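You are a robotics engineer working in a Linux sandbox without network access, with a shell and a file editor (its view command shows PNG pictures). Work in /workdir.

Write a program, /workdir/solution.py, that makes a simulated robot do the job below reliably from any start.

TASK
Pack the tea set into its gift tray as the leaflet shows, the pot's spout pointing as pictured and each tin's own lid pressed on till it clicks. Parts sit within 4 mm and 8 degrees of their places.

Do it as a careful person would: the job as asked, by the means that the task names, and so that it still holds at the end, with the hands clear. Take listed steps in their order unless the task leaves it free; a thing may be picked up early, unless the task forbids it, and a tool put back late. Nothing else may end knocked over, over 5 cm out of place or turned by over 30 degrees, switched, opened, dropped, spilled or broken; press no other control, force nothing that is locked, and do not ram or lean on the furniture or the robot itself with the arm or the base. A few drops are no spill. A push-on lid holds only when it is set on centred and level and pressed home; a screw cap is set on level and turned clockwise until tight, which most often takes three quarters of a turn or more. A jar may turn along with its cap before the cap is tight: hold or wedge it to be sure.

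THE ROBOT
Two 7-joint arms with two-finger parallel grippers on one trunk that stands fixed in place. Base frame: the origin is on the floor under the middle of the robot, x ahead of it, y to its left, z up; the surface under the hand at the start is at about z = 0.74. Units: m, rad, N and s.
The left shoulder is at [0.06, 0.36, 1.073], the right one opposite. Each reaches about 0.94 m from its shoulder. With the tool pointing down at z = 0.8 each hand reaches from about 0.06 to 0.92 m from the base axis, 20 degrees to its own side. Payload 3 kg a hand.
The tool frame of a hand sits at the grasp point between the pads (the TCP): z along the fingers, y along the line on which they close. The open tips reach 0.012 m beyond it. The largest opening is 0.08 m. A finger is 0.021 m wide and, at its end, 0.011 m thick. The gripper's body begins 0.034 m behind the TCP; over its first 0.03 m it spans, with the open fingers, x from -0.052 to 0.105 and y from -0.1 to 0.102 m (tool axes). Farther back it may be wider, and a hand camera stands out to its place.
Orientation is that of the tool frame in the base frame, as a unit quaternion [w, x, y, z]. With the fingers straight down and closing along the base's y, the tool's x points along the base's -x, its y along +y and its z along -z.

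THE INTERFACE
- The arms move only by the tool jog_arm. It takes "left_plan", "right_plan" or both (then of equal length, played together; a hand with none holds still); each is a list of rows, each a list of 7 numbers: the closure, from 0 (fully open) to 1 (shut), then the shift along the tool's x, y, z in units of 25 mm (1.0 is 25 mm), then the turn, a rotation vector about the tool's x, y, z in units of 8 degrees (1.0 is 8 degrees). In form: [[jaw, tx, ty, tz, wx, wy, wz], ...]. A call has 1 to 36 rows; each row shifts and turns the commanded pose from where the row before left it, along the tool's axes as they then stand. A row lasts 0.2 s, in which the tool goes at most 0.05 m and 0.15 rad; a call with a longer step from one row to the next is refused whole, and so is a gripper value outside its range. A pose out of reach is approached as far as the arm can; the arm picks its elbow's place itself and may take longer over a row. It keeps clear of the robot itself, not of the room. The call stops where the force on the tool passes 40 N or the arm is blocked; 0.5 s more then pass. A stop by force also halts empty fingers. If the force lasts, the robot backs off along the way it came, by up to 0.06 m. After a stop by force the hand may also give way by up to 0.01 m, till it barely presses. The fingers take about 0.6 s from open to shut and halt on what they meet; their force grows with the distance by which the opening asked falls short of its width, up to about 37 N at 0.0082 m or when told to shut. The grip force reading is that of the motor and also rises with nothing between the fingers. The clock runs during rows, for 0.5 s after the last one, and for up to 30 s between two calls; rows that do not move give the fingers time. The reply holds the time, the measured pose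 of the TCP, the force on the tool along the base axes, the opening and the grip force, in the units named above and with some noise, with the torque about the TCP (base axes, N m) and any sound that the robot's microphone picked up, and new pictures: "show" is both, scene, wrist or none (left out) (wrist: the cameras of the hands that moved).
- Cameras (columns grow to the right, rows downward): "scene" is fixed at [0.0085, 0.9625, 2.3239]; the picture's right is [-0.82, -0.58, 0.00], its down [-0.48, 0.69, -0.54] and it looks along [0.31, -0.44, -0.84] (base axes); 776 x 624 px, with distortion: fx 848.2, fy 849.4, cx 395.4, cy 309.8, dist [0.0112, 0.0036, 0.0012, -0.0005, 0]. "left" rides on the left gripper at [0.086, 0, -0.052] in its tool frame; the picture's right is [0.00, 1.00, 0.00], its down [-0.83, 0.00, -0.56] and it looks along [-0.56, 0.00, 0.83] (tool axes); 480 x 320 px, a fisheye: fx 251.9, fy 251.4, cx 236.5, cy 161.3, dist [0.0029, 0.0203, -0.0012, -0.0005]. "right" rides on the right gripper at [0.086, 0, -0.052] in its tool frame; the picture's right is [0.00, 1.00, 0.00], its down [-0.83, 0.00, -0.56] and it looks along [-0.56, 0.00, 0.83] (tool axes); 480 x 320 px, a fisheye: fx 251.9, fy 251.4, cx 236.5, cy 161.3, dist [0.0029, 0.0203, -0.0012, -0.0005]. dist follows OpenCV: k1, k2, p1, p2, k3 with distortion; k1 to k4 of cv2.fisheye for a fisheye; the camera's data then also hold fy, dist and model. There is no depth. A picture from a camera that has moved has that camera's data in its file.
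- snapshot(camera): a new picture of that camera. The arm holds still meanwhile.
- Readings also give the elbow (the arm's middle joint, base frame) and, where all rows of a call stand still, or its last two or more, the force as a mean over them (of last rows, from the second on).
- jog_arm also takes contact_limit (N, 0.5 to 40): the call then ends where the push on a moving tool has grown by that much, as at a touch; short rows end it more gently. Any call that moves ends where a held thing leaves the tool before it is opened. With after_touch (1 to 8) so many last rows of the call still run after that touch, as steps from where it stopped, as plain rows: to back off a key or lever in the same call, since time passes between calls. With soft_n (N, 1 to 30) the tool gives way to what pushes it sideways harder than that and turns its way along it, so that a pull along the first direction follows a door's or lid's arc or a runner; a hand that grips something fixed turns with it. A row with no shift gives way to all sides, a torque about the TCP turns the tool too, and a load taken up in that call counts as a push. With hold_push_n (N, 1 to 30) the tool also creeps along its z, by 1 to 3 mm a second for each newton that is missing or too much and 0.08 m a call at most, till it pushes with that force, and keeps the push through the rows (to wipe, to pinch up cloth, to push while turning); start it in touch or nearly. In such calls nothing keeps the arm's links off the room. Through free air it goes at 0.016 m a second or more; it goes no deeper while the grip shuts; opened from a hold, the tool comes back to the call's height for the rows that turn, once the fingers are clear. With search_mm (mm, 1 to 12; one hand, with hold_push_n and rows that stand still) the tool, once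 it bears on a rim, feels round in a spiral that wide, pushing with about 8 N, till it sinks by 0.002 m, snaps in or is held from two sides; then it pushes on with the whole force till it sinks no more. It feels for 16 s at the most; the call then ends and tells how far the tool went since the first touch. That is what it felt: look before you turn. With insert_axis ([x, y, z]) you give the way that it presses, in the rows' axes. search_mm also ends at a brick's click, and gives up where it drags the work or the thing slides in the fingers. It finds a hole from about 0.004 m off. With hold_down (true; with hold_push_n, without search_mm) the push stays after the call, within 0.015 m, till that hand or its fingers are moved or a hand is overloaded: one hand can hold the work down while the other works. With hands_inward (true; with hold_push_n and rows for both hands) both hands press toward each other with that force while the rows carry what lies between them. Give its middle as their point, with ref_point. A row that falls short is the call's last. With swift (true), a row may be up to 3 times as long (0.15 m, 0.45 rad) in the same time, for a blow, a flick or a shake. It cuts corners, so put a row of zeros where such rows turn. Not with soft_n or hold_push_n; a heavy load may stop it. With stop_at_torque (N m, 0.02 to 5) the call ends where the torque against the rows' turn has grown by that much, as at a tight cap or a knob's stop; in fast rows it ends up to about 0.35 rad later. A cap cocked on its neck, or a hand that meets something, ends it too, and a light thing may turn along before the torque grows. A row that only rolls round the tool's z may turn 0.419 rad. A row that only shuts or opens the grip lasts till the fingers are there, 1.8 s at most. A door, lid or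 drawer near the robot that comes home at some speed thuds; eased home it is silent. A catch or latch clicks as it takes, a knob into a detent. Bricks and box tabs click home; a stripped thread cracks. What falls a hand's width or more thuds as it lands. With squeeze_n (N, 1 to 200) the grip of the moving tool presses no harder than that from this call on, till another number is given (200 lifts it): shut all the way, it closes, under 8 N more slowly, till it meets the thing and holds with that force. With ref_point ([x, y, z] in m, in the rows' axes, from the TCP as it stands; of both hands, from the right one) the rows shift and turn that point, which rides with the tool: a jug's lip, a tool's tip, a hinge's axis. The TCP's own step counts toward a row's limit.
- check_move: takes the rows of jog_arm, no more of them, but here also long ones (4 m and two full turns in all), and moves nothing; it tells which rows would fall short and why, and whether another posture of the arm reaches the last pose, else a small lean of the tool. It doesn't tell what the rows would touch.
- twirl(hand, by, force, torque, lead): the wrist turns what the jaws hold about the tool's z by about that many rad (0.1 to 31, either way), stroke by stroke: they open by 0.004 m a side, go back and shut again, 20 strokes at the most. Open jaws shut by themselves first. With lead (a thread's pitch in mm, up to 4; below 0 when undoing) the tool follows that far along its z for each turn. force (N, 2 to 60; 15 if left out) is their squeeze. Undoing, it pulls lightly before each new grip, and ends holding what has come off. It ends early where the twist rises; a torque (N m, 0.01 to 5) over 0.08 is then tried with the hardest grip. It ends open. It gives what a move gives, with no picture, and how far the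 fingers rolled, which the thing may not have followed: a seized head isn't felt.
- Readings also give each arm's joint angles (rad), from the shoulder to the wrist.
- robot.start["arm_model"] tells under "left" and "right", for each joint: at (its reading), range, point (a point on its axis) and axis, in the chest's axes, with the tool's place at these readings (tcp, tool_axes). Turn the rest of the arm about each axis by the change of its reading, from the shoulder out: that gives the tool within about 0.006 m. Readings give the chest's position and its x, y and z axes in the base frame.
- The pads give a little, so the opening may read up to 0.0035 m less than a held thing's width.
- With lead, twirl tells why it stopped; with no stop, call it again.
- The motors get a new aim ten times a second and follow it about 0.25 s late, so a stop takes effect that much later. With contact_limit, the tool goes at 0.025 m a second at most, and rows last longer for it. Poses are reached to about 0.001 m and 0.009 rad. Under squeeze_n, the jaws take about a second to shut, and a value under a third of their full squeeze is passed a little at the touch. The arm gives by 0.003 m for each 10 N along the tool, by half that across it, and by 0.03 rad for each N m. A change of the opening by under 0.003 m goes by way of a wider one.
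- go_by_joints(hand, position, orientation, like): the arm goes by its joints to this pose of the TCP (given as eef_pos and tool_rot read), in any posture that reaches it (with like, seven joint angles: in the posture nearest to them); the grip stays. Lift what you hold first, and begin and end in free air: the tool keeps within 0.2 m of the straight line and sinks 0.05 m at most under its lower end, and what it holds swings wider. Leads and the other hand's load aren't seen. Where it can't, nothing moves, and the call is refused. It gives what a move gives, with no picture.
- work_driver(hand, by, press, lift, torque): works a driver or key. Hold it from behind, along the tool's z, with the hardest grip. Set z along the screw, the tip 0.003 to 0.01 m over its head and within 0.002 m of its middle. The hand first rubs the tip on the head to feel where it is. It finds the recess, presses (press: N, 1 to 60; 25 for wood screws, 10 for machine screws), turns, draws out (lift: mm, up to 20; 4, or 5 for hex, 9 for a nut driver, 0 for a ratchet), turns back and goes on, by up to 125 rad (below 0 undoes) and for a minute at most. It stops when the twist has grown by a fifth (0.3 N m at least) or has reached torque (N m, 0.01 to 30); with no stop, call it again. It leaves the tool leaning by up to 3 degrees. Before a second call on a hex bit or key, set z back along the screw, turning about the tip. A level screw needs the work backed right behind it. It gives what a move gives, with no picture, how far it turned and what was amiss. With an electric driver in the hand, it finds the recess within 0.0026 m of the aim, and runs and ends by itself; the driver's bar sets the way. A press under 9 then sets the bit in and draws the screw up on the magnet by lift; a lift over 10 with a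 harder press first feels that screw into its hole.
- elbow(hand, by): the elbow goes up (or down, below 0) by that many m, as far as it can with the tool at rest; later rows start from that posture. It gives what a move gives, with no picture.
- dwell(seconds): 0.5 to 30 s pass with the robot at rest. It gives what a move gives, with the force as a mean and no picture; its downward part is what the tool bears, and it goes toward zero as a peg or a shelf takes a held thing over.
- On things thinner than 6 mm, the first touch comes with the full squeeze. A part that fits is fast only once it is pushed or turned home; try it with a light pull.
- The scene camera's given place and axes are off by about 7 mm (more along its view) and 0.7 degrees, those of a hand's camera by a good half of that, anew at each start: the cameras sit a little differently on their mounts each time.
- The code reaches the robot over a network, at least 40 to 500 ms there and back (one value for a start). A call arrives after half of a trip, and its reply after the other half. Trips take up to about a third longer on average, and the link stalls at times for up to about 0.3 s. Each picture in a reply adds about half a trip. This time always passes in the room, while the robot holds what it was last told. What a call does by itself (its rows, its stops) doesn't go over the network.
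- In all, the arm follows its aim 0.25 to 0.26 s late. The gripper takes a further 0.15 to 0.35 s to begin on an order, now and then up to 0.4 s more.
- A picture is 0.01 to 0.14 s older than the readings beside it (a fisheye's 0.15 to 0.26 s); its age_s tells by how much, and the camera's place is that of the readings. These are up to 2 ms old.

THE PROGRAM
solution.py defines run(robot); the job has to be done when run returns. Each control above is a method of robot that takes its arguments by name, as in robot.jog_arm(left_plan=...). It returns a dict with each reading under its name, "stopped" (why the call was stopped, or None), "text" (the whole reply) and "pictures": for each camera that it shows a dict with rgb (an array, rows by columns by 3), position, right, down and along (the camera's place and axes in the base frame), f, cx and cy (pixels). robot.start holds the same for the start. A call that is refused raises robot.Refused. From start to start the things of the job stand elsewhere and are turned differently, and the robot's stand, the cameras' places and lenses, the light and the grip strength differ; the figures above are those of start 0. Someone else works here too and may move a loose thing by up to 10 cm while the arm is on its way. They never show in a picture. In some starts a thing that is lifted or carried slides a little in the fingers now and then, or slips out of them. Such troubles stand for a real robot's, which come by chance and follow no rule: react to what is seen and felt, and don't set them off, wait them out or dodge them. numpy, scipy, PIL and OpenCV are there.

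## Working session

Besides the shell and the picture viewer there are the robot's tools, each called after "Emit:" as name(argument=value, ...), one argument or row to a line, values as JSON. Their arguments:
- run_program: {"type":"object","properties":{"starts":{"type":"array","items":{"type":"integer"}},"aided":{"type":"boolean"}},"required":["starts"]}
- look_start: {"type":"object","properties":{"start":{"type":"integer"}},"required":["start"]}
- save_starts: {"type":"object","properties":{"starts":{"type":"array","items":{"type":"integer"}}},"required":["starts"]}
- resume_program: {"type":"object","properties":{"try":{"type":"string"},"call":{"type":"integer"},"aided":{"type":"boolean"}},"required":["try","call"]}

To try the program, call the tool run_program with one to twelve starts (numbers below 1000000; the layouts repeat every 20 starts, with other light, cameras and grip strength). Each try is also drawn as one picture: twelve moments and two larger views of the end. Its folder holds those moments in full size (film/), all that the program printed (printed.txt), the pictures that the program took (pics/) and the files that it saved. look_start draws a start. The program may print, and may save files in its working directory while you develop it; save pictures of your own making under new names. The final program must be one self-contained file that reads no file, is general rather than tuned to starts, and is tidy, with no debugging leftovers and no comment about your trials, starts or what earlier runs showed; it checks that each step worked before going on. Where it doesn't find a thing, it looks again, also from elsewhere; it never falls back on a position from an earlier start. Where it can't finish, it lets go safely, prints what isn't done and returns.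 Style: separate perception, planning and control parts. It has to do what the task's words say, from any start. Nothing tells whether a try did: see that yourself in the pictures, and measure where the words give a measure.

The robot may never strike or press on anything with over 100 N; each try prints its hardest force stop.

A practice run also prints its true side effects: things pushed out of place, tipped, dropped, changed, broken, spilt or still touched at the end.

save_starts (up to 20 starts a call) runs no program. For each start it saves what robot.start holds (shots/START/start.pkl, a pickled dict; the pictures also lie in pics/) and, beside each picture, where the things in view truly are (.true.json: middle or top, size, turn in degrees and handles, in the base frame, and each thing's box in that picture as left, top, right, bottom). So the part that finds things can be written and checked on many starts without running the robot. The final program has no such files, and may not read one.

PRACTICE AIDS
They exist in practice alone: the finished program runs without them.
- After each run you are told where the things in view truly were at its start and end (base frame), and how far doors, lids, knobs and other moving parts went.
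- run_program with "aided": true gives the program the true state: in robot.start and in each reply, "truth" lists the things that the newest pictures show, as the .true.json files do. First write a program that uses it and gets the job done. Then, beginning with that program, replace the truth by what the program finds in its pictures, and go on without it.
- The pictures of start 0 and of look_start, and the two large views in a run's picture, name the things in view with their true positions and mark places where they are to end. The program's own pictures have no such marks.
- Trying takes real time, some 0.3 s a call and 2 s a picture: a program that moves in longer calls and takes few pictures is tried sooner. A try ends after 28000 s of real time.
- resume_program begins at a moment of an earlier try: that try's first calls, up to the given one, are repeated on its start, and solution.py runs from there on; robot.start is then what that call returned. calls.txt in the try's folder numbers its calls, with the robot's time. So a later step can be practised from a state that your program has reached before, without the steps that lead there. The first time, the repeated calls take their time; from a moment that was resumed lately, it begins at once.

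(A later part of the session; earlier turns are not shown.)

```bash
cd /workdir; cat src/00_head.py src/15_colour.py src/20_shapes.py src/25_set.py
```

```text
"""Packs the tea set into its gift tray in the order and the arrangement of the leaflet.

Perception  fits solid models of the tray and the parts to the pictures of the hand cameras.
Planning    picks a hand and a grasp that clear the surroundings at both ends of a move.
Control     carries the moves out and checks each of them by sight and by touch.

Lengths are in metres unless a name or a comment says mm. Poses are 4x4 matrices in the base frame.
"""
import itertools
from dataclasses import dataclass, field
from functools import cached_property

import cv2
import numpy as np
from scipy import ndimage
from scipy.linalg import block_diag
from scipy.spatial import ConvexHull
from scipy.spatial.transform import Rotation

MM = 1e-3
UP = np.array([0.0, 0.0, 1.0])
HANDS = ("left", "right")


# ======================================================================================
# Geometry
# ======================================================================================

def unit(v):
    return v / (np.linalg.norm(v, axis=-1, keepdims=True) + 1e-12)


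def turn(axis, degrees):
    """Rotation matrix about 'x', 'y', 'z' or a unit vector."""
    if isinstance(axis, str):
        axis = np.eye(3)["xyz".index(axis)]
    return Rotation.from_rotvec(np.radians(degrees) * np.asarray(axis)).as_matrix()


def pose_of(rotation=np.eye(3), position=(0, 0, 0)):
    pose = np.eye(4)
    pose[:3, :3], pose[:3, 3] = rotation, position
    return pose


def inverse(pose):
    return pose_of(pose[:3, :3].T, -pose[:3, :3].T @ pose[:3, 3])


def apply(pose, points):
    return points @ pose[:3, :3].T + pose[:3, 3]


def shifted(pose, by):
    return pose_of(pose[:3, :3], pose[:3, 3] + by)


def nudged(pose, step, pivot):
    """The pose shifted by step[:3] and turned by the rotation vector step[3:] about the pivot."""
    rotation = Rotation.from_rotvec(step[3:]).as_matrix()
    return pose_of(rotation @ pose[:3, :3], pivot + step[:3] + rotation @ (pose[:3, 3] - pivot))


def angle_between(a, b):
    return np.degrees(np.arccos(np.clip(unit(a) @ unit(b), -1, 1)))


def tilt_of(pose):
    return angle_between(pose[:3, 2], UP)


def heading_of(vector):
    return np.degrees(np.arctan2(vector[1], vector[0]))


def wrapped(degrees, period=360.0):
    return (degrees + period / 2) % period - period / 2


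def swing(a, b):
    """The smallest rotation that takes direction a to direction b."""
    axis = np.cross(a, b)
    if np.linalg.norm(axis) < 1e-9:
        axis = np.cross(a, [0.6, 0.8, 0.0])
    return turn(unit(axis), angle_between(a, b))



# ======================================================================================
# Perception: colours
# ======================================================================================

# Colours are judged against the grey board, on logarithmic scales. A material has a few typical looks: hue (degrees),
# saturation, its spread along and across that hue, brightness, its spread, and how common the look is.
MATERIALS = {
    "board": [(147, 0.01, 0.018, 0.014, 0.10, 0.20, 0.94),
              (-56, 0.03, 0.026, 0.022, -0.37, 0.22, 0.03)],
    "wood": [(-57, 0.39, 0.035, 0.018, 0.23, 0.19, 0.59),
             (-57, 0.42, 0.029, 0.016, 0.13, 0.20, 0.38)],
    "felt": [(1, 0.63, 0.045, 0.021, -0.36, 0.20, 0.80),
             (4, 0.48, 0.054, 0.022, -0.95, 0.26, 0.15)],
    "celadon": [(-142, 0.35, 0.052, 0.022, -0.35, 0.29, 0.60),
                (-135, 0.24, 0.042, 0.043, 0.00, 0.26, 0.35)],
    "white": [(-60, 0.06, 0.024, 0.014, 0.33, 0.26, 0.59),
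              (-61, 0.09, 0.024, 0.015, -0.14, 0.27, 0.39),
              (-56, 0.18, 0.046, 0.018, 0.16, 0.26, 0.02)],
    "blue": [(113, 0.32, 0.121, 0.048, -0.37, 0.32, 0.53),
             (128, 0.69, 0.079, 0.041, -0.88, 0.30, 0.40)],
    "clay": [(-25, 0.53, 0.038, 0.026, -0.34, 0.21, 0.50),
             (-23, 0.47, 0.045, 0.019, -0.21, 0.22, 0.38),
             (-19, 0.36, 0.064, 0.019, -0.13, 0.28, 0.10)],
    "hollow": [(-18, 0.81, 0.180, 0.067, -1.65, 0.38, 0.90)],
    "cream": [(-66, 0.24, 0.038, 0.017, 0.18, 0.24, 0.61),
              (-65, 0.33, 0.035, 0.019, -0.18, 0.23, 0.26),
              (-67, 0.42, 0.050, 0.018, -0.59, 0.22, 0.13)],
    "steel": [(-57, 0.18, 0.044, 0.018, 0.00, 0.22, 0.73),
              (-73, 0.12, 0.027, 0.051, 0.17, 0.32, 0.17),
              (-32, 0.26, 0.059, 0.057, -0.08, 0.23, 0.07)],
    "red": [(-7, 1.11, 0.075, 0.031, -0.36, 0.22, 0.51),
            (-5, 0.89, 0.115, 0.029, -0.37, 0.32, 0.23),
            (-13, 0.80, 0.224, 0.061, -0.46, 0.24, 0.20)],
    "green": [(-150, 0.69, 0.061, 0.026, -0.49, 0.24, 0.53),
              (-143, 0.53, 0.078, 0.060, -0.60, 0.27, 0.28),
              (-129, 0.31, 0.090, 0.083, -0.45, 0.29, 0.14)],
    "black": [(18, 0.04, 0.029, 0.028, -0.84, 0.29, 0.59),
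              (-30, 0.09, 0.050, 0.028, -0.91, 0.23, 0.24),
              (-50, 0.21, 0.088, 0.025, -0.76, 0.31, 0.16)],
    "bamboo": [(-65, 0.65, 0.056, 0.018, -0.12, 0.18, 0.64),
               (-63, 0.54, 0.054, 0.018, 0.02, 0.18, 0.35)],
    "brown": [(-17, 0.16, 0.036, 0.020, -0.46, 0.30, 0.56),
              (-24, 0.21, 0.033, 0.026, -0.57, 0.26, 0.43)]}
MATERIAL_INDEX = {name: index for index, name in enumerate(MATERIALS)}
LOOK_ALIKES = [  # in glare or shade, the first may pass for the second; how much that counts
    ("steel", "white", 0.7), ("white", "steel", 0.5), ("cream", "steel", 0.3), ("green", "celadon", 0.3),
    ("red", "felt", 0.25), ("red", "hollow", 0.7), ("hollow", "clay", 0.6), ("hollow", "red", 0.6),
    ("clay", "hollow", 0.7), ("black", "brown", 0.3)]


def material_shares(balanced):
    """For each material an image of how likely (0 to 255) each pixel shows it; 'balanced' is 1 on the board."""
    red, green, blue = np.moveaxis(np.log(balanced + 0.06), -1, 0)
    a, b, brightness = red - green, blue - green, np.log(balanced.mean(-1) + 0.06)
    odds = np.zeros((len(MATERIALS), *a.shape), np.float32)
    for layer, looks in zip(odds, MATERIALS.values()):
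        for hue, saturation, along, across, bright, spread, weight in looks:
            cos, sin = np.cos(np.radians(hue), dtype=np.float32), np.sin(np.radians(hue), dtype=np.float32)
            distance = (((a * cos + b * sin - saturation) / along) ** 2 + ((b * cos - a * sin) / across) ** 2
                        + ((brightness - bright) / spread) ** 2)
            layer += np.square(np.square(1 / (1 + distance / 5))) * (weight / (along * across * spread))
    odds[:3] *= 2.5  # the ground fills most of a picture
    shares, total = odds.copy(), odds.sum(0) + 2
    for material, alike, weight in LOOK_ALIKES:
        shares[MATERIAL_INDEX[material]] += weight * odds[MATERIAL_INDEX[alike]]
    return (shares * (255 / total)).astype(np.uint8)

# ======================================================================================
# Perception: solid models
# ======================================================================================

@dataclass
class Patch:
    """A grid of surface points (mm) with their outward normals and their materials."""
    points: np.ndarray
    normals: np.ndarray
    materials: np.ndarray

    def __post_init__(self):
        self.materials = np.broadcast_to(self.materials, self.points.shape[:2]).astype(object)


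@dataclass
class Seam:
    """Points (mm) where a material ends, the surface's normals there, and the directions out of the material."""
    points: np.ndarray
    normals: np.ndarray
    across: np.ndarray
    material: str


def resampled(outline, spacing=2.0, sharp=40.0):
    """Points along a 2D outline, its normals to the right, and the number of each point's segment.

    Normals blend across gentle bends; a sharp corner is listed once for each of its sides.
    """
    outline = np.asarray(outline, float)
    steps = np.diff(outline, axis=0)
    flat = unit(steps) @ [[0, -1], [1, 0]]
    points, normals, segments = [], [], []
    for i, step in enumerate(steps):
        ends = [unit(flat[i] + flat[j]) if 0 <= j < len(flat) and angle_between(flat[i], flat[j]) < sharp
                else flat[i] for j in (i - 1, i + 1)]
        for t in np.linspace(0, 1, 1 + int(np.ceil(np.linalg.norm(step) / spacing))):
            point, normal = outline[i] + t * step, unit((1 - t) * ends[0] + t * ends[1])
            if t > 0 or not normals or not np.allclose(normal, normals[-1]):
                points.append(point)
                normals.append(normal)
                segments.append(i)
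    return np.array(points), np.array(normals), segments


def lathe(*sections, sides=48):
    """A body of revolution from (material, [(radius, height), ...]) sections that join end to end."""
    outline = [point for _, points in sections for point in points]
    materials = [material for material, points in sections for _ in points][1:]
    points, normals, segments = resampled(outline)
    angles = np.linspace(0, 2 * np.pi, sides + 1)

    def spun(rz):
        return np.stack(np.broadcast_arrays(rz[:, :1] * np.cos(angles), rz[:, :1] * np.sin(angles), rz[:, 1:]), -1)
    return Patch(spun(points), spun(normals), [[materials[i]] for i in segments])


def tube(material, path, heading=0.0):
    """A round limb along (reach, height, radius) points in the upright plane of that heading."""
    path = np.asarray(path, float)
    run = np.r_[0, np.cumsum(np.linalg.norm(np.diff(path[:, :2], axis=0), axis=1))]
    stops = np.linspace(0, run[-1], 2 + int(run[-1] / 1.5))
    reach, height, radius = (np.interp(stops, run, column) for column in path.T)
    spine = np.stack([reach, 0 * reach, height], -1)
    along = unit(np.gradient(spine, axis=0))
    angles = np.linspace(0, 2 * np.pi, 13)[:, None]
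    normals = np.cos(angles) * [0, 1, 0] + np.sin(angles) * np.cross(along, [0, 1, 0])[:, None]
    points = spine[:, None] + radius[:, None, None] * normals
    points = np.concatenate([points, points[-1:], spine[-1] + 0 * points[-1:]])
    normals = np.concatenate([normals, along[-1] + 0 * normals[:2]])
    return Patch(points @ turn("z", heading).T, normals @ turn("z", heading).T, material)


def channel(material, outline, length):
    """A bar along x with that (y, z) cross-section."""
    section, across, _ = resampled(outline, spacing=3.0)
    xs = length / 2 * np.r_[-1, np.linspace(-1, 1, 28), 1]
    points = np.stack(np.broadcast_arrays(xs, section[:, :1], section[:, 1:]), -1)
    normals = np.stack(np.broadcast_arrays(0 * xs, across[:, :1], across[:, 1:]), -1)
    normals[:, 0], normals[:, -1] = (-1, 0, 0), (1, 0, 0)
    return Patch(points, normals, material)


def with_lip(patch, start, reach, width):
    """The vessel with a pouring lip drawn out towards -x above the height 'start'."""
    x, y, z = np.moveaxis(patch.points, -1, 0)
    share = np.clip((z - start) / (z.max() - start), 0, 1) ** 2 * np.exp(-(np.degrees(np.arctan2(y, -x)) / width) ** 2)
    points = patch.points + share[..., None] * reach * unit(patch.points * [1, 1, 0])
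    around = unit(np.gradient(points, axis=1))
    normals = unit(patch.normals - around * (patch.normals * around).sum(-1, keepdims=True))
    return Patch(points, normals, patch.materials)


class Shape:
    """A part's surface, in a frame with the origin under its foot and z along its axis.

    'period' is the turn about z after which it looks the same again, or None if it is round.
    """

    def __init__(self, patches, period=None, seams=()):
        self.period, self.seams = period, seams
        self.points = np.concatenate([p.points.reshape(-1, 3) for p in patches]) * MM
        self.normals = np.concatenate([p.normals.reshape(-1, 3) for p in patches])
        self.materials = np.array([MATERIAL_INDEX[name] for p in patches for name in p.materials.ravel()])
        self.height = self.points[:, 2].max()
        self.centre = UP * self.height / 2
        self.reach = np.linalg.norm(self.points - self.centre, axis=1).max()
        self.long = self.reach > 3 * self.height
        self.links = self._links(patches)
        self._fill(patches)
        cells = np.round(self.points / (3 * MM) + self.normals * 0.3).astype(int)
        self.sparse = np.unique(cells, axis=0, return_index=True)[1]
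        self.sparse = self.sparse[np.argsort(self.sparse * 0.618034 % 1)]
        self.cloud = self.points[self.sparse]
        self.hull = np.unique(ConvexHull(self.cloud[:300]).equations.round(5), axis=0)

    @staticmethod
    def _links(patches):
        """Index pairs of neighbouring grid points."""
        links, first = [], 0
        for patch in patches:
            rows, columns = patch.points.shape[:2]
            index = first + np.arange(rows * columns).reshape(rows, columns)
            links += [np.c_[index[:-1].ravel(), index[1:].ravel()], np.c_[index[:, :-1].ravel(), index[:, 1:].ravel()]]
            first += index.size
        return np.concatenate(links).T

    def _fill(self, patches):
        """Marks the 1 mm cells that the surface runs through."""
        self.corner = np.floor(self.points.min(0) / MM) - 2
        self.cells = np.zeros((np.ceil(self.points.max(0) / MM) - self.corner + 3).astype(int), bool)
        for patch in patches:
            fine = cv2.resize(patch.points, None, fx=7, fy=5, interpolation=cv2.INTER_LINEAR)
            self.cells[tuple(np.round(fine.reshape(-1, 3) - self.corner).astype(int).T)] = True

    def blocks(self, points, eye):
        """Whether the surface lies between each point and the eye (all in the shape's frame)."""
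        rays = unit(eye - points)
        nearest = ((self.centre - points) * rays).sum(1)
        first = np.maximum(nearest - self.reach, 0)
        steps = np.arange(0, 2 * self.reach / MM, 1.2, dtype=np.float32)
        start = ((points + rays * first[:, None]) / MM - self.corner + 0.5).astype(np.float32)
        index = 0
        for axis, size in enumerate(self.cells.shape):
            along = start[:, axis, None] + rays[:, axis, None].astype(np.float32) * steps
            index = index * size + np.clip(along.astype(np.int32), 0, size - 1)
        return self.cells.ravel()[index].any(1)

    def outline(self, eye):
        """The visible contour: its points, their outward directions across the line of sight, and materials."""
        facing = (self.normals * (eye - self.points)).sum(1)
        front = facing > 0
        a, b = self.links[:, front[self.links[0]] != front[self.links[1]]]
        t = (facing[a] / (facing[a] - facing[b]))[:, None]
        points = self.points[a] * (1 - t) + self.points[b] * t
        directions = unit(self.normals[a] * (1 - t) + self.normals[b] * t)
        materials, normals = self.materials[np.where(front[a], a, b)], directions
        for seam in self.seams:
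            sight = unit(eye - seam.points * MM)
            seen = (sight * seam.normals).sum(1) > 0.25
            points = np.r_[points, seam.points[seen] * MM]
            directions = np.r_[directions, unit(np.cross(sight, np.cross(seam.across, seam.normals)))[seen]]
            normals = np.r_[normals, seam.normals[seen]]
            materials = np.r_[materials, np.full(seen.sum(), MATERIAL_INDEX[seam.material])]
        seen = ~self.blocks(points + 1.3 * MM * normals, eye)
        return points[seen], directions[seen], materials[seen]

    def face(self, eye, count=200):
        """A sample of the visible surface points and their materials."""
        index = self.sparse[(self.normals[self.sparse] * unit(eye - self.cloud)).sum(1) > 0.3][:count]
        index = index[~self.blocks(self.points[index] + 1.3 * MM * self.normals[index], eye)]
        return self.points[index], self.materials[index]

def radial(degrees):
    angles = np.radians(degrees)
    return np.stack([np.cos(angles), np.sin(angles), 0 * angles], -1)


def tin_shape(colour):
    """A coloured can with a bare neck and two opposite labels, which have the colour of the neck."""
    body = lathe((colour, [(0, 0), (18.4, 0), (18.4, 35), (16.8, 35)]), ("steel", [(16.8, 42.6), (15.8, 44), (0, 44)]))
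    x, y, z = np.moveaxis(body.points, -1, 0)
    body.materials[(abs(y) > abs(x) * 1.1) & (z > 13) & (z < 31.5)] = "steel"
    ring = radial(np.arange(0, 360, 7.5))
    sides = np.repeat(radial(np.array([48, 132, 228, 312])), 7, axis=0)
    away = np.cross(UP, sides) * np.repeat([-1, 1, -1, 1], 7)[:, None]
    seams = [Seam(16.8 * ring + 35 * UP, ring, np.tile(UP, (len(ring), 1)), colour),
             Seam(18.4 * sides + np.tile(np.linspace(15, 29.5, 7), 4)[:, None] * UP, sides, away, "steel")]
    return Shape([body], period=180, seams=seams)


def tin_lid_shape(colour):
    return Shape([lathe((colour, [(0, 11.5), (17.2, 11.5), (17.2, 0), (18.6, 0), (18.6, 12.2), (17.8, 13), (0, 13)]))])


def cup_shape(colour):
    return Shape([lathe((colour, [(0, 0), (12.2, 0), (12.3, 3), (16, 7), (19, 13), (21, 22), (22.2, 31.6), (21.6, 32.6),
                                  (20.5, 32.6), (19.9, 31.6), (18.5, 22), (16.5, 13), (11, 6), (0, 4.5)]))])


def pot_shape():
    body = lathe(("clay", [(0, 0), (16.4, 0), (20.9, 5), (25, 12), (27.3, 20), (27, 29), (23.5, 37), (16.9, 42.4),
                           (15.4, 42.4)]), ("hollow", [(15.4, 40), (25, 24), (14, 3), (0, 3)]))
    spout = tube("clay", [(27, 20.2, 4.9), (36.8, 26.4, 4.5), (40.6, 34, 3.7), (46.4, 40.4, 2.9)], 180)
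    handle = tube("clay", [(25, 34.5, 2.5), (35, 34.4, 2.5), (42.6, 32, 2.5), (44.6, 26.5, 2.5), (41.5, 21.9, 2.5),
                           (35, 19.1, 2.5), (27, 17.5, 2.5)])
    return Shape([body, spout, handle], period=360)


def pot_lid_shape():
    return Shape([lathe(("clay", [(0, 0), (13.5, 0), (13.5, 7), (18.9, 7), (18.9, 8.6), (13, 12), (5.5, 14.6),
                                  (5.5, 22.8), (3, 24.5), (0, 25)]))])


def jug_shape():
    body = lathe(("cream", [(0, 0), (16.3, 0), (19.1, 5), (21.9, 13), (22.8, 22), (21.7, 33), (20.1, 44), (21.1, 50.7),
                            (20.5, 51.7), (18.7, 51.7), (18.1, 50.7), (17.8, 44), (20, 22), (13, 4), (0, 3)]), sides=72)
    return Shape([with_lip(body, start=42, reach=3.7, width=17)], period=360)


def tortoise_shape():
    body = lathe(("brown", [(0, 0), (18.2, 0), (18.2, 13.2), (9, 13.2), (9, 17.3), (13.5, 17.3), (12.9, 21), (10.9, 26),
                            (6.3, 30), (0, 31.7)]))
    head = tube("brown", [(11, 18.7, 4), (17.7, 24.4, 2.9)], -90)
    legs = [tube("brown", [(10, 17.1, 2.4), (17.2, 13.7, 2.4)], heading) for heading in (43, 137, -43, -137)]
    return Shape([body, head, *legs], period=360)


def scoop_shape():
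    half = [(4.3, 0), (9.8, 3.5), (11.8, 8), (12.9, 13.4), (10.1, 13.4), (9.3, 8), (7.5, 4.5), (3, 2.5)]
    return Shape([channel("bamboo", [(0, 0), *half, *[(-y, z) for y, z in reversed(half)], (0, 0)], 108)], period=180)
```

```bash
cd /workdir; cat src/30_view.py src/33_tray.py
```

```text
# ======================================================================================
# Perception: cameras
# ======================================================================================

PALM_BOXES = MM * np.array([  # lowest and highest corner in the tool frame
    [(-35, -102, -46), (35, 102, -34)],
    [(-53, -102, -120), (53, 102, -46)],
    [(-53, -53, -260), (53, 53, -120)],
    [(68, -20, -85), (96, 20, -44)],
    [(96, -20, -95), (115, 20, -56)]])
FINGER_BOXES = MM * np.array([  # the same, with y counted from the face of the pad
    [(-10.5, 0, -7), (10.5, 11.5, 12)],
    [(-10.5, 3, -20), (10.5, 20, -7)],
    [(-10.5, 5, -34), (10.5, 27, -20)]])


def finger_boxes(width):
    boxes = FINGER_BOXES + [0, width / 2, 0]
    return np.concatenate([boxes, np.sort(boxes * [1, -1, 1], axis=1)])


def corners_of(boxes):
    picks = np.array(list(itertools.product((0, 1), repeat=3)))
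    return boxes[:, picks, np.arange(3)]


def given_pose(picture):
    axes = np.array([picture["right"], picture["down"], picture["along"]], float).T
    return pose_of(Rotation.from_matrix(axes).as_matrix(), picture["position"])


def sample(image, pixels):
    """Bilinear samples of an image at an array of (column, row) places."""
    pixels = np.asarray(pixels, np.float32)
    flat = pixels.reshape(-1, 2)
    rows = np.resize(flat, (len(flat) // 1000 + 1, 1000, 2) if len(flat) > 1000 else (1, max(len(flat), 1), 2))
    values = cv2.remap(image, rows, None, cv2.INTER_LINEAR, borderMode=cv2.BORDER_REPLICATE)
    return values.reshape(-1, *image.shape[2:])[:len(flat)].reshape(*pixels.shape[:-1], *image.shape[2:])


@dataclass
class Camera:
    """A hand camera: its nominal mount, the mount's measured error and the colour it gives the grey board."""
    mount: np.ndarray
    error: np.ndarray = field(default_factory=lambda: np.eye(4))
    grey: np.ndarray = field(default_factory=lambda: np.full(3, 115.0))


class View:
    """One picture of a hand camera."""

    def __init__(self, picture, camera, width):
        self.camera = camera
        self.rgb = np.asarray(picture["rgb"])[..., :3]
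        self.given = given_pose(picture)
        self.tool = self.given @ inverse(camera.mount)
        self.focal = np.array([picture["f"], picture["fy"]], float)
        self.middle = np.array([picture["cx"], picture["cy"]], float)
        self.distortion = np.r_[np.asarray(picture["dist"], float)[3::-1], 1]
        self.smooth = cv2.GaussianBlur(self.rgb.astype(np.float32), (0, 0), 0.7)
        self.width = width
        self.update_mask()

    @property
    def pose(self):
        return self.given @ self.camera.error

    @property
    def eye(self):
        return self.pose[:3, 3]

    @cached_property
    def balanced(self):
        return self.smooth / self.camera.grey.astype(np.float32)

    @cached_property
    def shares(self):
        return material_shares(self.balanced)

    def share(self, materials, pixels):
        """How likely (0 to 1) the pixels in each row show that row's material."""
        result = np.zeros(pixels.shape[:-1], np.float32)
        for material in np.unique(materials):
            result[materials == material] = sample(self.shares[material], pixels[materials == material]) / 255
        return result

    def project(self, points):
        local = apply(inverse(self.pose), points)
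        radius = np.hypot(local[..., 0], local[..., 1]) + 1e-12
        angle = np.arctan2(radius, local[..., 2])
        scale = angle * np.polyval(self.distortion, angle ** 2) / radius
        return local[..., :2] * scale[..., None] * self.focal + self.middle

    def update_mask(self):
        """Marks the pixels that the robot's own hand leaves clear."""
        clear = np.zeros(self.rgb.shape[:2], np.uint8)
        clear[2:-2, 2:-2] = 1
        margin = np.array([[-1.5, -0.5, -1.5], [1.5, 0.5, 1.5]]) * MM
        for corners in corners_of(finger_boxes(self.width) + margin):
            hull = cv2.convexHull(self.project(apply(self.tool, corners)).astype(np.int32))
            cv2.fillConvexPoly(clear, hull, 0)
        brim = self.project(apply(self.tool, np.linspace([0.02, -0.11, -0.031], [0.02, 0.11, -0.031], 30)))
        below = [[brim[-1, 0], 2 * clear.shape[0]], [brim[0, 0], 2 * clear.shape[0]]]
        cv2.fillPoly(clear, [np.r_[brim, below].astype(np.int32)], 0)
        self.clear = clear

    def sees(self, pixels):
        return sample(self.clear, pixels) > 0

    def across(self, points, directions):
        """The points' pixels, the image directions of their 3D directions, and pixels per metre along those."""
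        pixels = self.project(points)
        step = self.project(points + directions * MM) - pixels
        return pixels, unit(step), np.linalg.norm(step, axis=1) / MM


class Plan:
    """A level grid of square cells, onto which pictures are laid as if seen from straight above."""

    def __init__(self, centre, half_size, cell):
        self.cell = cell
        self.corner = np.asarray(centre[:2]) - half_size
        xs, ys = (self.corner[i] + np.arange(0, 2 * half_size[i], cell) for i in (0, 1))
        self.xy = np.stack(np.meshgrid(xs, ys, indexing="ij"), -1)
        self.shape = self.xy.shape[:2]

    def index(self, points):
        cells = np.round((points[..., :2] - self.corner) / self.cell).astype(int)
        return np.clip(cells[..., 0], 0, self.shape[0] - 1), np.clip(cells[..., 1], 0, self.shape[1] - 1)

    def lay(self, view, height):
        """Each cell's pixel in the view, and a weight that favours steep, close and unhidden sight."""
        points = np.dstack([self.xy, np.full(self.shape, height)]).astype(np.float32)
        pixels = view.project(points).astype(np.float32)
        steepness = (view.eye[2] - height) ** 2 / ((view.eye - points) ** 2).sum(-1)
        return pixels, (cv2.remap(view.clear, pixels, None, cv2.INTER_NEAREST) * steepness ** 2).astype(np.float32)

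    def mosaic(self, views, images, height):
        """The weighted mean of one image per view, and the summed weight."""
        total, weights = 0, 0
        for view, image in zip(views, images):
            pixels, weight = self.lay(view, height)
            total = total + sample(image, pixels).reshape(*self.shape, -1) * weight[..., None]
            weights = weights + weight
        return total / (weights[..., None] + 1e-6), weights


def edge_offsets(strength, steps, spread):
    """For each row of edge strengths along a search line: the best edge's place, and its strength."""
    best = (strength * np.exp(-0.5 * (steps / spread) ** 2)).argmax(1)
    peak = strength[np.arange(len(best)), best]
    weight = np.clip(strength - 0.7 * peak[:, None], 0, None) * (abs(steps - steps[best, None]) < 1.4)
    return (weight @ steps) / (weight.sum(1) + 1e-9), peak


def profiles(image, pixels, normals, reach):
    """The change of an image over 2 px, every half pixel along each normal, and the places of those."""
    steps = np.arange(-np.ceil(reach) - 1, np.ceil(reach) + 1.1, 0.5)
    values = sample(image, pixels[:, None] + steps[:, None] * normals[:, None])
    return values[:, 4:] - values[:, :-4], steps[2:-2]


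def robust_step(jacobian, offsets, weights, scale, stiffness, pull=0.0):
    """Weighted least squares that discounts outliers, with a prior given by its stiffness matrix and its pull."""
    step = np.zeros(jacobian.shape[1])
    for _ in range(5):
        weight = weights / (1 + ((offsets - jacobian @ step) / scale) ** 2)
        normal = jacobian.T @ (jacobian * weight[:, None]) + stiffness
        step = np.linalg.solve(normal, jacobian.T @ (weight * offsets) + pull)
    return step


# ======================================================================================
# Perception: the tray, which also serves to calibrate the cameras
# ======================================================================================

# The tray's frame lies in the middle of its top, x to the right and y to the back of the leaflet's top view.
TRAY_HALF = np.array([188.0, 109.5]) * MM
TRAY_TOP = 0.7705
TRAY_THICKNESS = 18 * MM
BOARD_THICKNESS = 12 * MM
POCKETS = {  # x, y, radius in mm
    "pot": (-113.5, 55.4, 27.1), "jug": (-21.6, 63.3, 23.2), "tortoise": (-11.8, -5.9, 20.2),
    **{f"tin {i + 1}": (41.55 + 51.32 * i, 63.25, 20.0) for i in range(3)},
    **{f"cup {i + 1}": (57.27 * (i - 2.5), -69.0, 20.2) for i in range(6)}}
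SLOT = (97.8, -4.3, 55.7, 14.7)  # x, y, half length, half width in mm
POCKET_DEPTH, SLOT_DEPTH = 10 * MM, 5.5 * MM


def pocket_rims():
    """Points on the rims of the round pockets, and the outward direction at each."""
    outward = radial(np.arange(0, 360, 11.25))
    points = [(np.array([x, y, 0]) + radius * outward) * MM for x, y, radius in POCKETS.values()]
    return np.concatenate(points), np.tile(outward, (len(POCKETS), 1))


def rim_edges(view, tray, reach, parts=()):
    """Where the view shows the pockets' rims: points, directions, pixels per metre and offsets in pixels."""
    points, outward = pocket_rims()
    points, outward = apply(tray, points), outward @ tray[:3, :3].T
    sight = unit(view.eye - points)
    directions = unit(np.cross(np.cross(UP, outward), sight))
    pixels, normals, scale = view.across(points, directions)
    seen = view.sees(pixels) & (sight[:, 2] > 0.35) & ~hidden(points, view.eye, parts, margin=2 * MM)
    points, directions, pixels, normals, scale = (a[seen] for a in (points, directions, pixels, normals, scale))
    change, steps = profiles(view.smooth[..., 0], pixels, normals, reach)
    offsets, strength = edge_offsets(change, steps, reach)
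    weights = 1.0 * (strength > 0.05 * view.camera.grey[0])
    return points, directions, scale, offsets, weights


def hidden(points, eye, parts, margin=0.0):
    """Whether any of the parts stands between each point and the eye."""
    result = np.zeros(len(points), bool)
    rays = unit(eye - points)
    for part in parts:
        towards = part.middle - points
        along = (towards * rays).sum(1)
        near = np.linalg.norm(towards - rays * np.maximum(along, 0)[:, None], axis=1) < part.shape.reach + margin
        if near.any():
            back = inverse(part.pose)
            local = apply(back, points[near])
            result[near] |= part.shape.blocks(local + margin * unit(part.shape.centre - local), apply(back, eye))
    return result


def fit_tray(views, tray, reaches, parts=(), calibrate=False):
    """Fits the level tray to its pockets' rims, and on request its height and the camera's mount as well.

    Returns the tray's pose and the share of the visible rim that agrees with it.
    """
    stiffness = np.r_[1e3, 1e3, 1e5, 10, [1e5] * 3, [1e4] * 3] if calibrate else np.r_[1e3, 1e3, 1e14, 10, [1e14] * 6]
    for reach in reaches:
        rows, offsets, weights = [], [], []
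        for view in views:
            points, directions, scale, offset, weight = rim_edges(view, tray, reach, parts)
            axes = -view.pose[:3, :3]
            rows.append(scale[:, None] * np.c_[directions, np.cross(points - tray[:3, 3], directions)[:, 2],
                                               directions @ axes, np.cross(points - view.eye, directions) @ axes])
            offsets.append(offset)
            weights.append(weight)
        rows, offsets, weights = map(np.concatenate, (rows, offsets, weights))
        step = robust_step(rows, offsets, weights, max(0.3, reach / 5), np.diag(stiffness))
        tray = nudged(tray, np.r_[step[:3], 0, 0, step[3]], tray[:3, 3])
        if calibrate:
            views[0].camera.error = views[0].camera.error @ nudged(np.eye(4), step[4:], np.zeros(3))
    agreeing = (weights * (abs(offsets - rows @ step) < 1.0)).sum()
    return tray, agreeing / max(len(offsets), 40)


def spot_tray(views, height):
    """The tray's rough pose from the patch of wine-red felt and its dark pockets, or None."""
    images = []
    for view in views:
        red, green, blue = np.moveaxis(np.log(view.smooth + 5), -1, 0)
        wine = red + blue - 2 * green
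        felt = (wine > np.percentile(wine, 25) + 0.4) & (red > green + 0.25)
        images.append(np.dstack([felt, red - cv2.blur(red, (61, 61))]).astype(np.float32))
    plan = Plan((0.55, 0.1), np.array([0.6, 0.9]), 4 * MM)
    mosaic, weight = plan.mosaic(views, images, height)
    felt = ((mosaic[..., 0] - 0.5) * (weight > 0.02)).astype(np.float32)
    shade = (mosaic[..., 1] * mosaic[..., 0]).astype(np.float32)
    grid = np.moveaxis(np.mgrid[-62:63, -62:63], 0, -1) * plan.cell
    best, pose = 0.2, None
    for heading in range(0, 360, 3):
        local = grid @ turn("z", heading)[:2, :2]
        inside = (abs(local) < TRAY_HALF).all(-1)
        border = (abs(local) < TRAY_HALF + 0.02).all(-1) & ~inside
        pockets = np.any([np.hypot(*(local / MM - (x, y)).T).T < radius for x, y, radius in POCKETS.values()], 0)
        outline = inside / inside.sum() - 0.5 * border / border.sum()
        pattern = inside / inside.sum() - pockets / pockets.sum()
        score = cv2.filter2D(felt, -1, outline) + cv2.filter2D(shade, -1, pattern)
        if score.max() > best:
            best = score.max()
            pose = pose_of(turn("z", heading), (*plan.xy.reshape(-1, 2)[score.argmax()], height))
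    return pose


def board_grey(views, tray):
    """The colour that one camera's views give the grey board around the tray."""
    plan = Plan(tray[:3, 3], np.array([0.35, 0.35]), 8 * MM)
    local = abs(apply(inverse(tray), np.dstack([plan.xy, np.zeros(plan.shape)]))[..., :2])
    ring = (local < TRAY_HALF + (0.15, 0.03)).all(-1) & ~(local < TRAY_HALF + 0.02).all(-1)
    colours = []
    for view in views:
        pixels, weight = plan.lay(view, tray[2, 3] - TRAY_THICKNESS)
        colours.append(sample(view.smooth, pixels[ring & (weight > 0.15)]))
    return np.median(np.concatenate(colours), axis=0)
```

```bash
cd /workdir; cat src/35_fit.py src/37_leaflet.py src/40_scene.py
```

```text
# ======================================================================================
# Perception: the pose of one part
# ======================================================================================

@dataclass(eq=False)
class Solid:
    """A shape at a pose."""
    shape: Shape
    pose: np.ndarray = None
    score: float = 0.0

    @property
    def middle(self):
        return apply(self.pose, self.shape.centre)

    @property
    def cloud(self):
        return apply(self.pose, self.shape.cloud)


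def placed(shape, rotation, middle):
    return pose_of(rotation, middle - rotation @ shape.centre)


def best_views(views, point, count):
    """The views that show the surroundings of a point most closely, steeply and wholly."""
    ring = point + 0.018 * radial(np.arange(0, 360, 45))
    merits = [view.sees(view.project(ring)).mean() ** 2 * max(unit(view.eye - point)[2], 0)
              / np.linalg.norm(view.eye - point) for view in views]
    return [views[i] for i in np.argsort(merits)[::-1][:count] if merits[i] > 0.4]


class Contour:
    """A shape's contour in one view, with the edges that the picture shows within reach (m) of it."""

    def __init__(self, shape, pose, view, reach, others=()):
        points, directions, materials = shape.outline(apply(inverse(pose), view.eye))
        points, directions = apply(pose, points), directions @ pose[:3, :3].T
        pixels, normals, scale = view.across(points, directions)
        seen = view.sees(pixels) & view.sees(pixels + 3 * normals) & ~hidden(points, view.eye, others)
        self.visible = seen.mean() if len(seen) else 0.0
        seen = np.flatnonzero(seen)[::1 + seen.sum() // 160]
        self.points, self.directions, self.scale = points[seen], directions[seen], scale[seen]
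        self.pixels, self.normals, self.materials = pixels[seen], normals[seen], materials[seen]
        self.reach = max(2.0, reach * view.focal[0] / np.linalg.norm(view.eye - apply(pose, shape.centre)))
        self.offsets, self.strength = self._edges(view) if len(seen) else (np.zeros(0), np.zeros(0))

    def _edges(self, view):
        change, steps = profiles(view.balanced, self.pixels, self.normals, self.reach)
        grey = change.mean(-1)
        contrast = np.sqrt(grey ** 2 + 4 * ((change - grey[..., None]) ** 2).sum(-1))
        contrast = contrast / (sample(view.balanced, self.pixels).mean(-1, keepdims=True) + 0.25)
        line = self.pixels[:, None] + np.arange(steps[0] - 2.5, steps[-1] + 2.6, 0.5)[:, None] * self.normals[:, None]
        share = view.share(self.materials, line)
        belonging = ndimage.uniform_filter1d(0.25 + share[:, :-10] * (1 - 0.5 * share[:, 10:]), 7, axis=1)
        return edge_offsets(contrast / (contrast + 0.4) * belonging, steps, self.reach)

    def matches(self):
        """For each point, how surely (0 to 1) there is an edge right at it, but for a small shift of the view."""
        shift = robust_step(self.normals, self.offsets, self.strength, 1.0, np.eye(2) * (1 + self.strength.sum() / 8))
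        misses = (self.offsets - self.normals @ shift) / (0.45 * self.reach)
        return np.minimum(self.strength / 0.2, 1) * np.exp(-0.5 * misses ** 2)


def spread(shift, tilt, spin, axes=np.eye(3)):
    """The stiffness of a prior with those spreads: shifts (mm) along the axes, degrees about x and y, and about z."""
    deviations = np.r_[np.broadcast_to(shift, 3) * MM, np.radians(np.r_[np.broadcast_to(tilt, 2), spin])]
    frame = np.kron(np.eye(2), axes)
    return frame @ np.diag(deviations ** -2.0) @ frame.T


FREE = spread(30, 60, 60)


def fit_shape(shape, pose, views, reaches, prior=FREE, others=(), expected=None):
    """Moves a shape till its contours lie on the pictures' edges; the prior ties it to the expected pose.

    The arm's own errors shift each view by a pixel or so, which is allowed for.
    """
    expected = pose if expected is None else expected
    slack = np.eye(2 * len(views)) * 1.5
    for reach in reaches:
        pivot = apply(pose, shape.centre)
        contours = [Contour(shape, pose, view, reach * MM, others) for view in views]
        rows = np.concatenate([c.scale[:, None] * np.c_[c.directions, np.cross(c.points - pivot, c.directions)]
                               for c in contours])
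        rows = np.c_[rows, block_diag(*[c.normals for c in contours])]
        offsets = np.concatenate([c.offsets for c in contours])
        weights = np.concatenate([c.strength * 150 * c.visible / max(len(c.strength), 1) for c in contours])
        tolerance = np.concatenate([np.full(len(c.offsets), c.reach / 3) for c in contours])
        back = np.r_[apply(expected, shape.centre) - pivot,
                     Rotation.from_matrix(expected[:3, :3] @ pose[:3, :3].T).as_rotvec()]
        stiffness = block_diag(prior + spread(reach, 4 * reach, 4 * reach), slack)
        step = robust_step(rows, offsets, weights, tolerance, stiffness, np.r_[prior @ back, 0 * slack[0]])
        pose = nudged(pose, step[:6], pivot)
    return pose


def fringe(shape, pose, view):
    """Points just outside a shape's silhouette, and the material inside each."""
    eye = apply(inverse(pose), view.eye)
    points, directions, materials = shape.outline(eye)
    points = (points + 4 * MM * directions)[::3]
    outside = ~shape.blocks(points + 2 * shape.reach * unit(points - eye), eye)
    return apply(pose, points[outside]), materials[::3][outside]


def agreement(shape, pose, views, others=()):
    """How well the views bear a pose out (0 to 1): edges on its contour, its colours inside and not outside."""
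    edges, spill, weight, inside = 0.0, 0.0, 0.0, []
    for view in views:
        contour = Contour(shape, pose, view, 2 * MM, others)
        if contour.visible < 0.15:
            continue
        face, materials = shape.face(apply(inverse(pose), view.eye))
        samples = []
        for points, materials in ((apply(pose, face), materials), fringe(shape, pose, view)):
            pixels = view.project(points)
            seen = view.sees(pixels) & ~hidden(points, view.eye, others)
            samples.append((materials[seen], view.share(materials[seen], pixels[seen])))
        inside.append(samples[0])
        spill += contour.visible * samples[1][1].sum() / max(len(samples[1][1]), 1)
        edges += contour.visible * contour.matches().mean()
        weight += contour.visible
    if not inside:
        return 0.0
    materials, shares = map(np.concatenate, zip(*inside))
    counts = np.bincount(materials)
    votes = np.minimum(counts, 30)
    filling = np.exp(votes @ np.log((np.bincount(materials, shares) + 0.5) / (counts + 1)) / max(votes.sum(), 1))
    return edges / max(weight, 0.4) * np.sqrt(filling * (1 - spill / weight))


def slide(shape, pose, views):
    """Slides a pose over the ground to where the shape's colours fill it best; also returns how well they do."""
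    steps = np.linspace(-0.55, 0.55, 11) * shape.reach
    shifts = np.stack(np.meshgrid(steps, steps, 0), -1).reshape(-1, 3)
    total, weight = 0, 0.3
    for view in views:
        face, materials = shape.face(apply(inverse(pose), view.eye), 70)
        middle = apply(pose, shape.centre)
        moves = view.project(middle + shifts) - view.project(middle)
        for sign, (points, materials) in ((1, (apply(pose, face), materials)), (-0.8, fringe(shape, pose, view))):
            pixels = view.project(points)[:, None] + moves
            seen = view.sees(pixels) / max(len(points), 1)
            total = total + sign * (view.share(materials, pixels) * seen).sum(0)
            weight = weight + 0.5 * seen.sum(0)
    merit = total / weight
    return shifted(pose, shifts[merit.argmax()]), merit.max()


def spun(pose, degrees):
    return pose @ pose_of(turn("z", degrees))


def best_spin(shape, pose, views, others=(), step=10):
    """The pose turned about the shape's own axis to where its spout, lip, head or labels match."""
    angles = np.arange(0, shape.period, step)
    return spun(pose, angles[np.argmax([agreement(shape, spun(pose, angle), views, others) for angle in angles])])


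def tipped_attitudes(shape):
    """The rotations at which a part may lie if it does not stand upright."""
    if shape.long:
        return [turn("z", heading) @ turn("x", roll) for heading in range(0, 360, 15) for roll in (65, 180)]
    rings = ((25, 6), (60, 10), (90, 12), (120, 8), (180, 1))
    return [turn(radial(np.array(360 * i / count)), tilt) for tilt, count in rings for i in range(count)]


def resolve(shape, place, views, ground, others=(), tipped=False):
    """The best pose of a part that rests near a place, upright or else tipped, as a Solid with its score."""
    if tipped:
        rotations = tipped_attitudes(shape)
    else:
        rotations = [turn("z", heading) for heading in range(0, 180 if shape.long else 1, 15)]
    trials = []
    for rotation in rotations:
        middle = np.r_[place[:2], ground - ((shape.cloud - shape.centre) @ rotation[2]).min()]
        trials.append(slide(shape, placed(shape, rotation, middle), views[:3]))
    trials.sort(key=lambda trial: -trial[1])
    prior = spread((30, 30, 4), 30 if tipped else 0.1, 60)
    fits = []
    for pose, merit in trials[:5 if tipped else 1]:
        if merit > 0.12:
            pose = fit_shape(shape, pose, views, (6, 4, 3, 2), prior, others)
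            if shape.period and not shape.long and agreement(shape, pose, views[:2], others) > 0.15:
                pose = fit_shape(shape, best_spin(shape, pose, views[:2], others, 15), views, (3, 2), prior, others)
            fits.append(Solid(shape, pose, agreement(shape, pose, views, others)))
    best = max(fits, key=lambda fit: fit.score, default=Solid(shape))
    if best.score > 0.25:
        best.pose = fit_shape(shape, best.pose, views, (3, 2, 2), prior, others)
        best.score = agreement(shape, best.pose, views, others) * (0.92 if tipped else 1)
    return best


def colour_map(plan, views, height, names=MATERIALS, masks=None):
    """For each cell of a plan, how likely it holds each of the named materials, and how well it was seen."""
    total, weights = np.zeros((len(names), *plan.shape), np.float32), np.zeros(plan.shape, np.float32)
    for i, view in enumerate(views):
        pixels, weight = plan.lay(view, height)
        if masks:
            weight *= cv2.remap(masks[i], pixels, None, cv2.INTER_NEAREST)
        weights += weight
        for layer, name in zip(total, names):
            layer += cv2.remap(view.shares[MATERIAL_INDEX[name]], pixels, None, cv2.INTER_LINEAR) * weight
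    return total / (255 * weights + 5), weights


def likely_places(shape, plan, colours, count):
    """The places at which a shape's colours gather into a spot of about its size, the likeliest first."""
    own = np.unique(shape.materials)
    layer = np.minimum(colours[own].sum(0), 1)
    near, wide = (cv2.GaussianBlur(layer, (0, 0), sigma / plan.cell)
                  for sigma in shape.reach * np.array([0.35, 0.85]))
    merit = near - wide
    for material in own:
        merit = merit * np.clip(0.2 + cv2.GaussianBlur(colours[material], (0, 0), 0.012 / plan.cell) * 8, 0, 1)
    peaks = (merit == ndimage.maximum_filter(merit, int(0.035 / plan.cell))) & (merit > 0.04)
    return plan.xy[peaks][np.argsort(-merit[peaks])[:count]]


# ======================================================================================
# The job as the leaflet shows it
# ======================================================================================

@dataclass(eq=False)
class Part(Solid):
    name: str = ""
    seat: np.ndarray = None  # its pose when packed, in the frame of the tray or of its base
    base: "Part" = None  # the part that it is the lid of
    clicks: bool = False
    packed: bool = False


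def leaflet_parts():
    """The parts in the order of the leaflet's steps. Their shapes' axes are drawn parallel to the tray's."""
    def in_pocket(name, shape, pocket):
        x, y, _ = POCKETS[pocket]
        return Part(shape, name=name, seat=pose_of(position=(x * MM, y * MM, -POCKET_DEPTH)))

    def lid_of(base, shape, height, clicks):
        return Part(shape, name=f"lid of the {base.name}", seat=pose_of(position=height * MM * UP), base=base,
                    clicks=clicks)

    pot = in_pocket("pot", pot_shape(), "pot")
    colours = ("red", "green", "black")
    tins = [in_pocket(f"{colour} tin", tin_shape(colour), f"tin {i + 1}") for i, colour in enumerate(colours)]
    glazes = {"green": cup_shape("celadon"), "white": cup_shape("white"), "blue": cup_shape("blue")}
    return [pot, lid_of(pot, pot_lid_shape(), 35.9, clicks=False), in_pocket("jug", jug_shape(), "jug"), *tins,
            *[lid_of(tin, tin_lid_shape(colour), 35.0, clicks=True) for tin, colour in zip(tins, colours)],
            Part(scoop_shape(), name="scoop", seat=pose_of(position=(SLOT[0] * MM, SLOT[1] * MM, -SLOT_DEPTH))),
            in_pocket("tortoise", tortoise_shape(), "tortoise"),
            *[in_pocket(f"cup {i + 1} ({glaze})", glazes[glaze], f"cup {i + 1}")
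              for i, glaze in enumerate(("green", "white", "blue", "blue", "white", "green"))]]


# ======================================================================================
# Perception: the scene as a whole
# ======================================================================================

def overlapping(a, b):
    """Whether two solids claim the same room."""
    if np.linalg.norm(a.middle - b.middle) > a.shape.reach + b.shape.reach:
        return False
    shares = []
    for one, other in ((a, b), (b, a)):
        hull = other.shape.hull
        local = apply(inverse(other.pose), one.cloud[:200])
        shares.append(((local @ hull[:, :3].T + hull[:, 3]).max(1) < 0).mean())
    return max(shares) > 0.15


def within(pose, half_size, points):
    """Whether points lie over the rectangle of that pose and half size."""
    return (abs((points[..., :2] - pose[:2, 3]) @ pose[:2, :2]) < half_size).all(-1)


class Scene:
    """What is known of the table: the tray, the board, the clutter and the parts."""

    SURE, LIKELY = 0.66, 0.40  # scores

    def __init__(self, tray):
        self.tray = tray
        self.parts = leaflet_parts()
        self.board_top = tray[2, 3] - TRAY_THICKNESS
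        self.table_top = self.board_top - BOARD_THICKNESS
        self.board, self.board_half = tray, TRAY_HALF
        self.plan = Plan(tray[:3, 3] + (0.12, 0, 0), np.array([0.45, 0.75]), 2 * MM)
        self.clutter = np.zeros(self.plan.shape, np.float32)
        self.bare = np.zeros(self.plan.shape, bool)

    def known(self, but=()):
        return [part for part in self.parts if part.pose is not None and part not in but]

    def around(self, point, but=(), radius=0.13):
        return [part for part in self.known(but) if np.linalg.norm(part.middle[:2] - point[:2]) < radius]

    def goal(self, part):
        if part.base is None:
            return self.tray @ part.seat
        return (part.base.pose if part.base.packed else self.goal(part.base)) @ part.seat

    def ground(self, points):
        """The height of the table, the board or the tray's top under each point."""
        return np.where(within(self.tray, TRAY_HALF, points), self.tray[2, 3],
                        np.where(within(self.board, self.board_half, points), self.board_top, self.table_top))

    def find_board(self, views):
        plan = Plan(self.tray[:3, 3], np.array([0.36, 0.63]), 3 * MM)
        colours, _ = colour_map(plan, views, self.board_top, ["board"])
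        grey = cv2.morphologyEx((colours[0] > 0.4).astype(np.uint8), cv2.MORPH_OPEN, np.ones((5, 5)))
        labels, _ = ndimage.label(grey | within(self.tray, TRAY_HALF + 0.015, plan.xy))
        board = labels == labels[plan.index(self.tray[:3, 3])]
        (x, y), size, heading = cv2.minAreaRect(plan.xy[board].astype(np.float32))
        self.board = pose_of(turn("z", heading), (x, y, self.board_top))
        self.board_half = np.array(size) / 2 + plan.cell / 2

    def map_clutter(self, views):
        """Takes whatever is colourful and no part of the set, and the pale leaflet, to rise steeply from its outline."""
        masks = []
        for view in views:
            mask = np.ones(view.clear.shape, np.uint8)
            for part in self.known():
                outline = cv2.convexHull(view.project(part.cloud[:300]).astype(np.int32))
                cv2.fillConvexPoly(mask, outline, 0)
                cv2.polylines(mask, [outline], True, 0, 7)
            masks.append(mask)
        plan = self.plan
        dull = ("board", "wood", "black", "brown", "cream", "white", "steel")
        colours, weight = colour_map(plan, views, self.table_top + 5 * MM, dull, masks)
        seen = (weight > 0.1) & ~within(self.tray, TRAY_HALF + 0.02, plan.xy)
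        colourful = seen & (colours.sum(0) < 0.5)
        behind = within(shifted(self.tray, self.tray[:3, 1] * 0.55), (0.3, 0.3), plan.xy)
        leaflet = ndimage.binary_opening(behind & (~seen | (colours[1] < 0.4)), np.ones((15, 15)))
        self.clutter = np.zeros(plan.shape, np.float32)
        for mask, highest in ((ndimage.binary_opening(colourful, np.ones((3, 3))), 0.04), (leaflet, 0.26)):
            depth = cv2.distanceTransform(mask.astype(np.uint8), cv2.DIST_L2, 3) * plan.cell
            self.clutter = np.maximum(self.clutter, mask * np.minimum(4 * MM + 1.5 * depth, highest))

    def search(self, wanted, views, centre, half_size, least=LIKELY):
        """Looks for the wanted parts in a region and gives those that it finds their poses."""
        for part in wanted:
            part.pose, part.score, part.packed = None, 0.0, False
        plan = Plan(centre, np.broadcast_to(half_size, 2), 3 * MM)
        colours, _ = colour_map(plan, views, self.board_top + 0.016)
        shapes = list(dict.fromkeys(part.shape for part in wanted))
        places = {shape: likely_places(shape, plan, colours, 8) for shape in shapes}
        fits = []
        for tipped, threshold in ((False, self.SURE), (True, least)):
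            for shape in shapes:
                if any(part.shape is shape and part.pose is None for part in wanted):
                    fits += self._fits(shape, places[shape], views, tipped)
            for fit in sorted(fits, key=lambda fit: -fit.score):
                part = next((part for part in wanted if part.shape is fit.shape and part.pose is None), None)
                if part and fit.score > threshold and not any(overlapping(fit, other) for other in self.known()):
                    part.pose, part.score = fit.pose, fit.score

    def _fits(self, shape, places, views, tipped):
        free = [place for place in places if not self.around(place, radius=0.016)]
        fits = []
        for place in free[:4 if tipped else 6]:
            ground = float(self.ground(place))
            near = best_views(views, np.r_[place, ground + 0.015], 4)
            if near:
                fits.append(resolve(shape, place, near, ground, self.around(place), tipped))
        return fits
```

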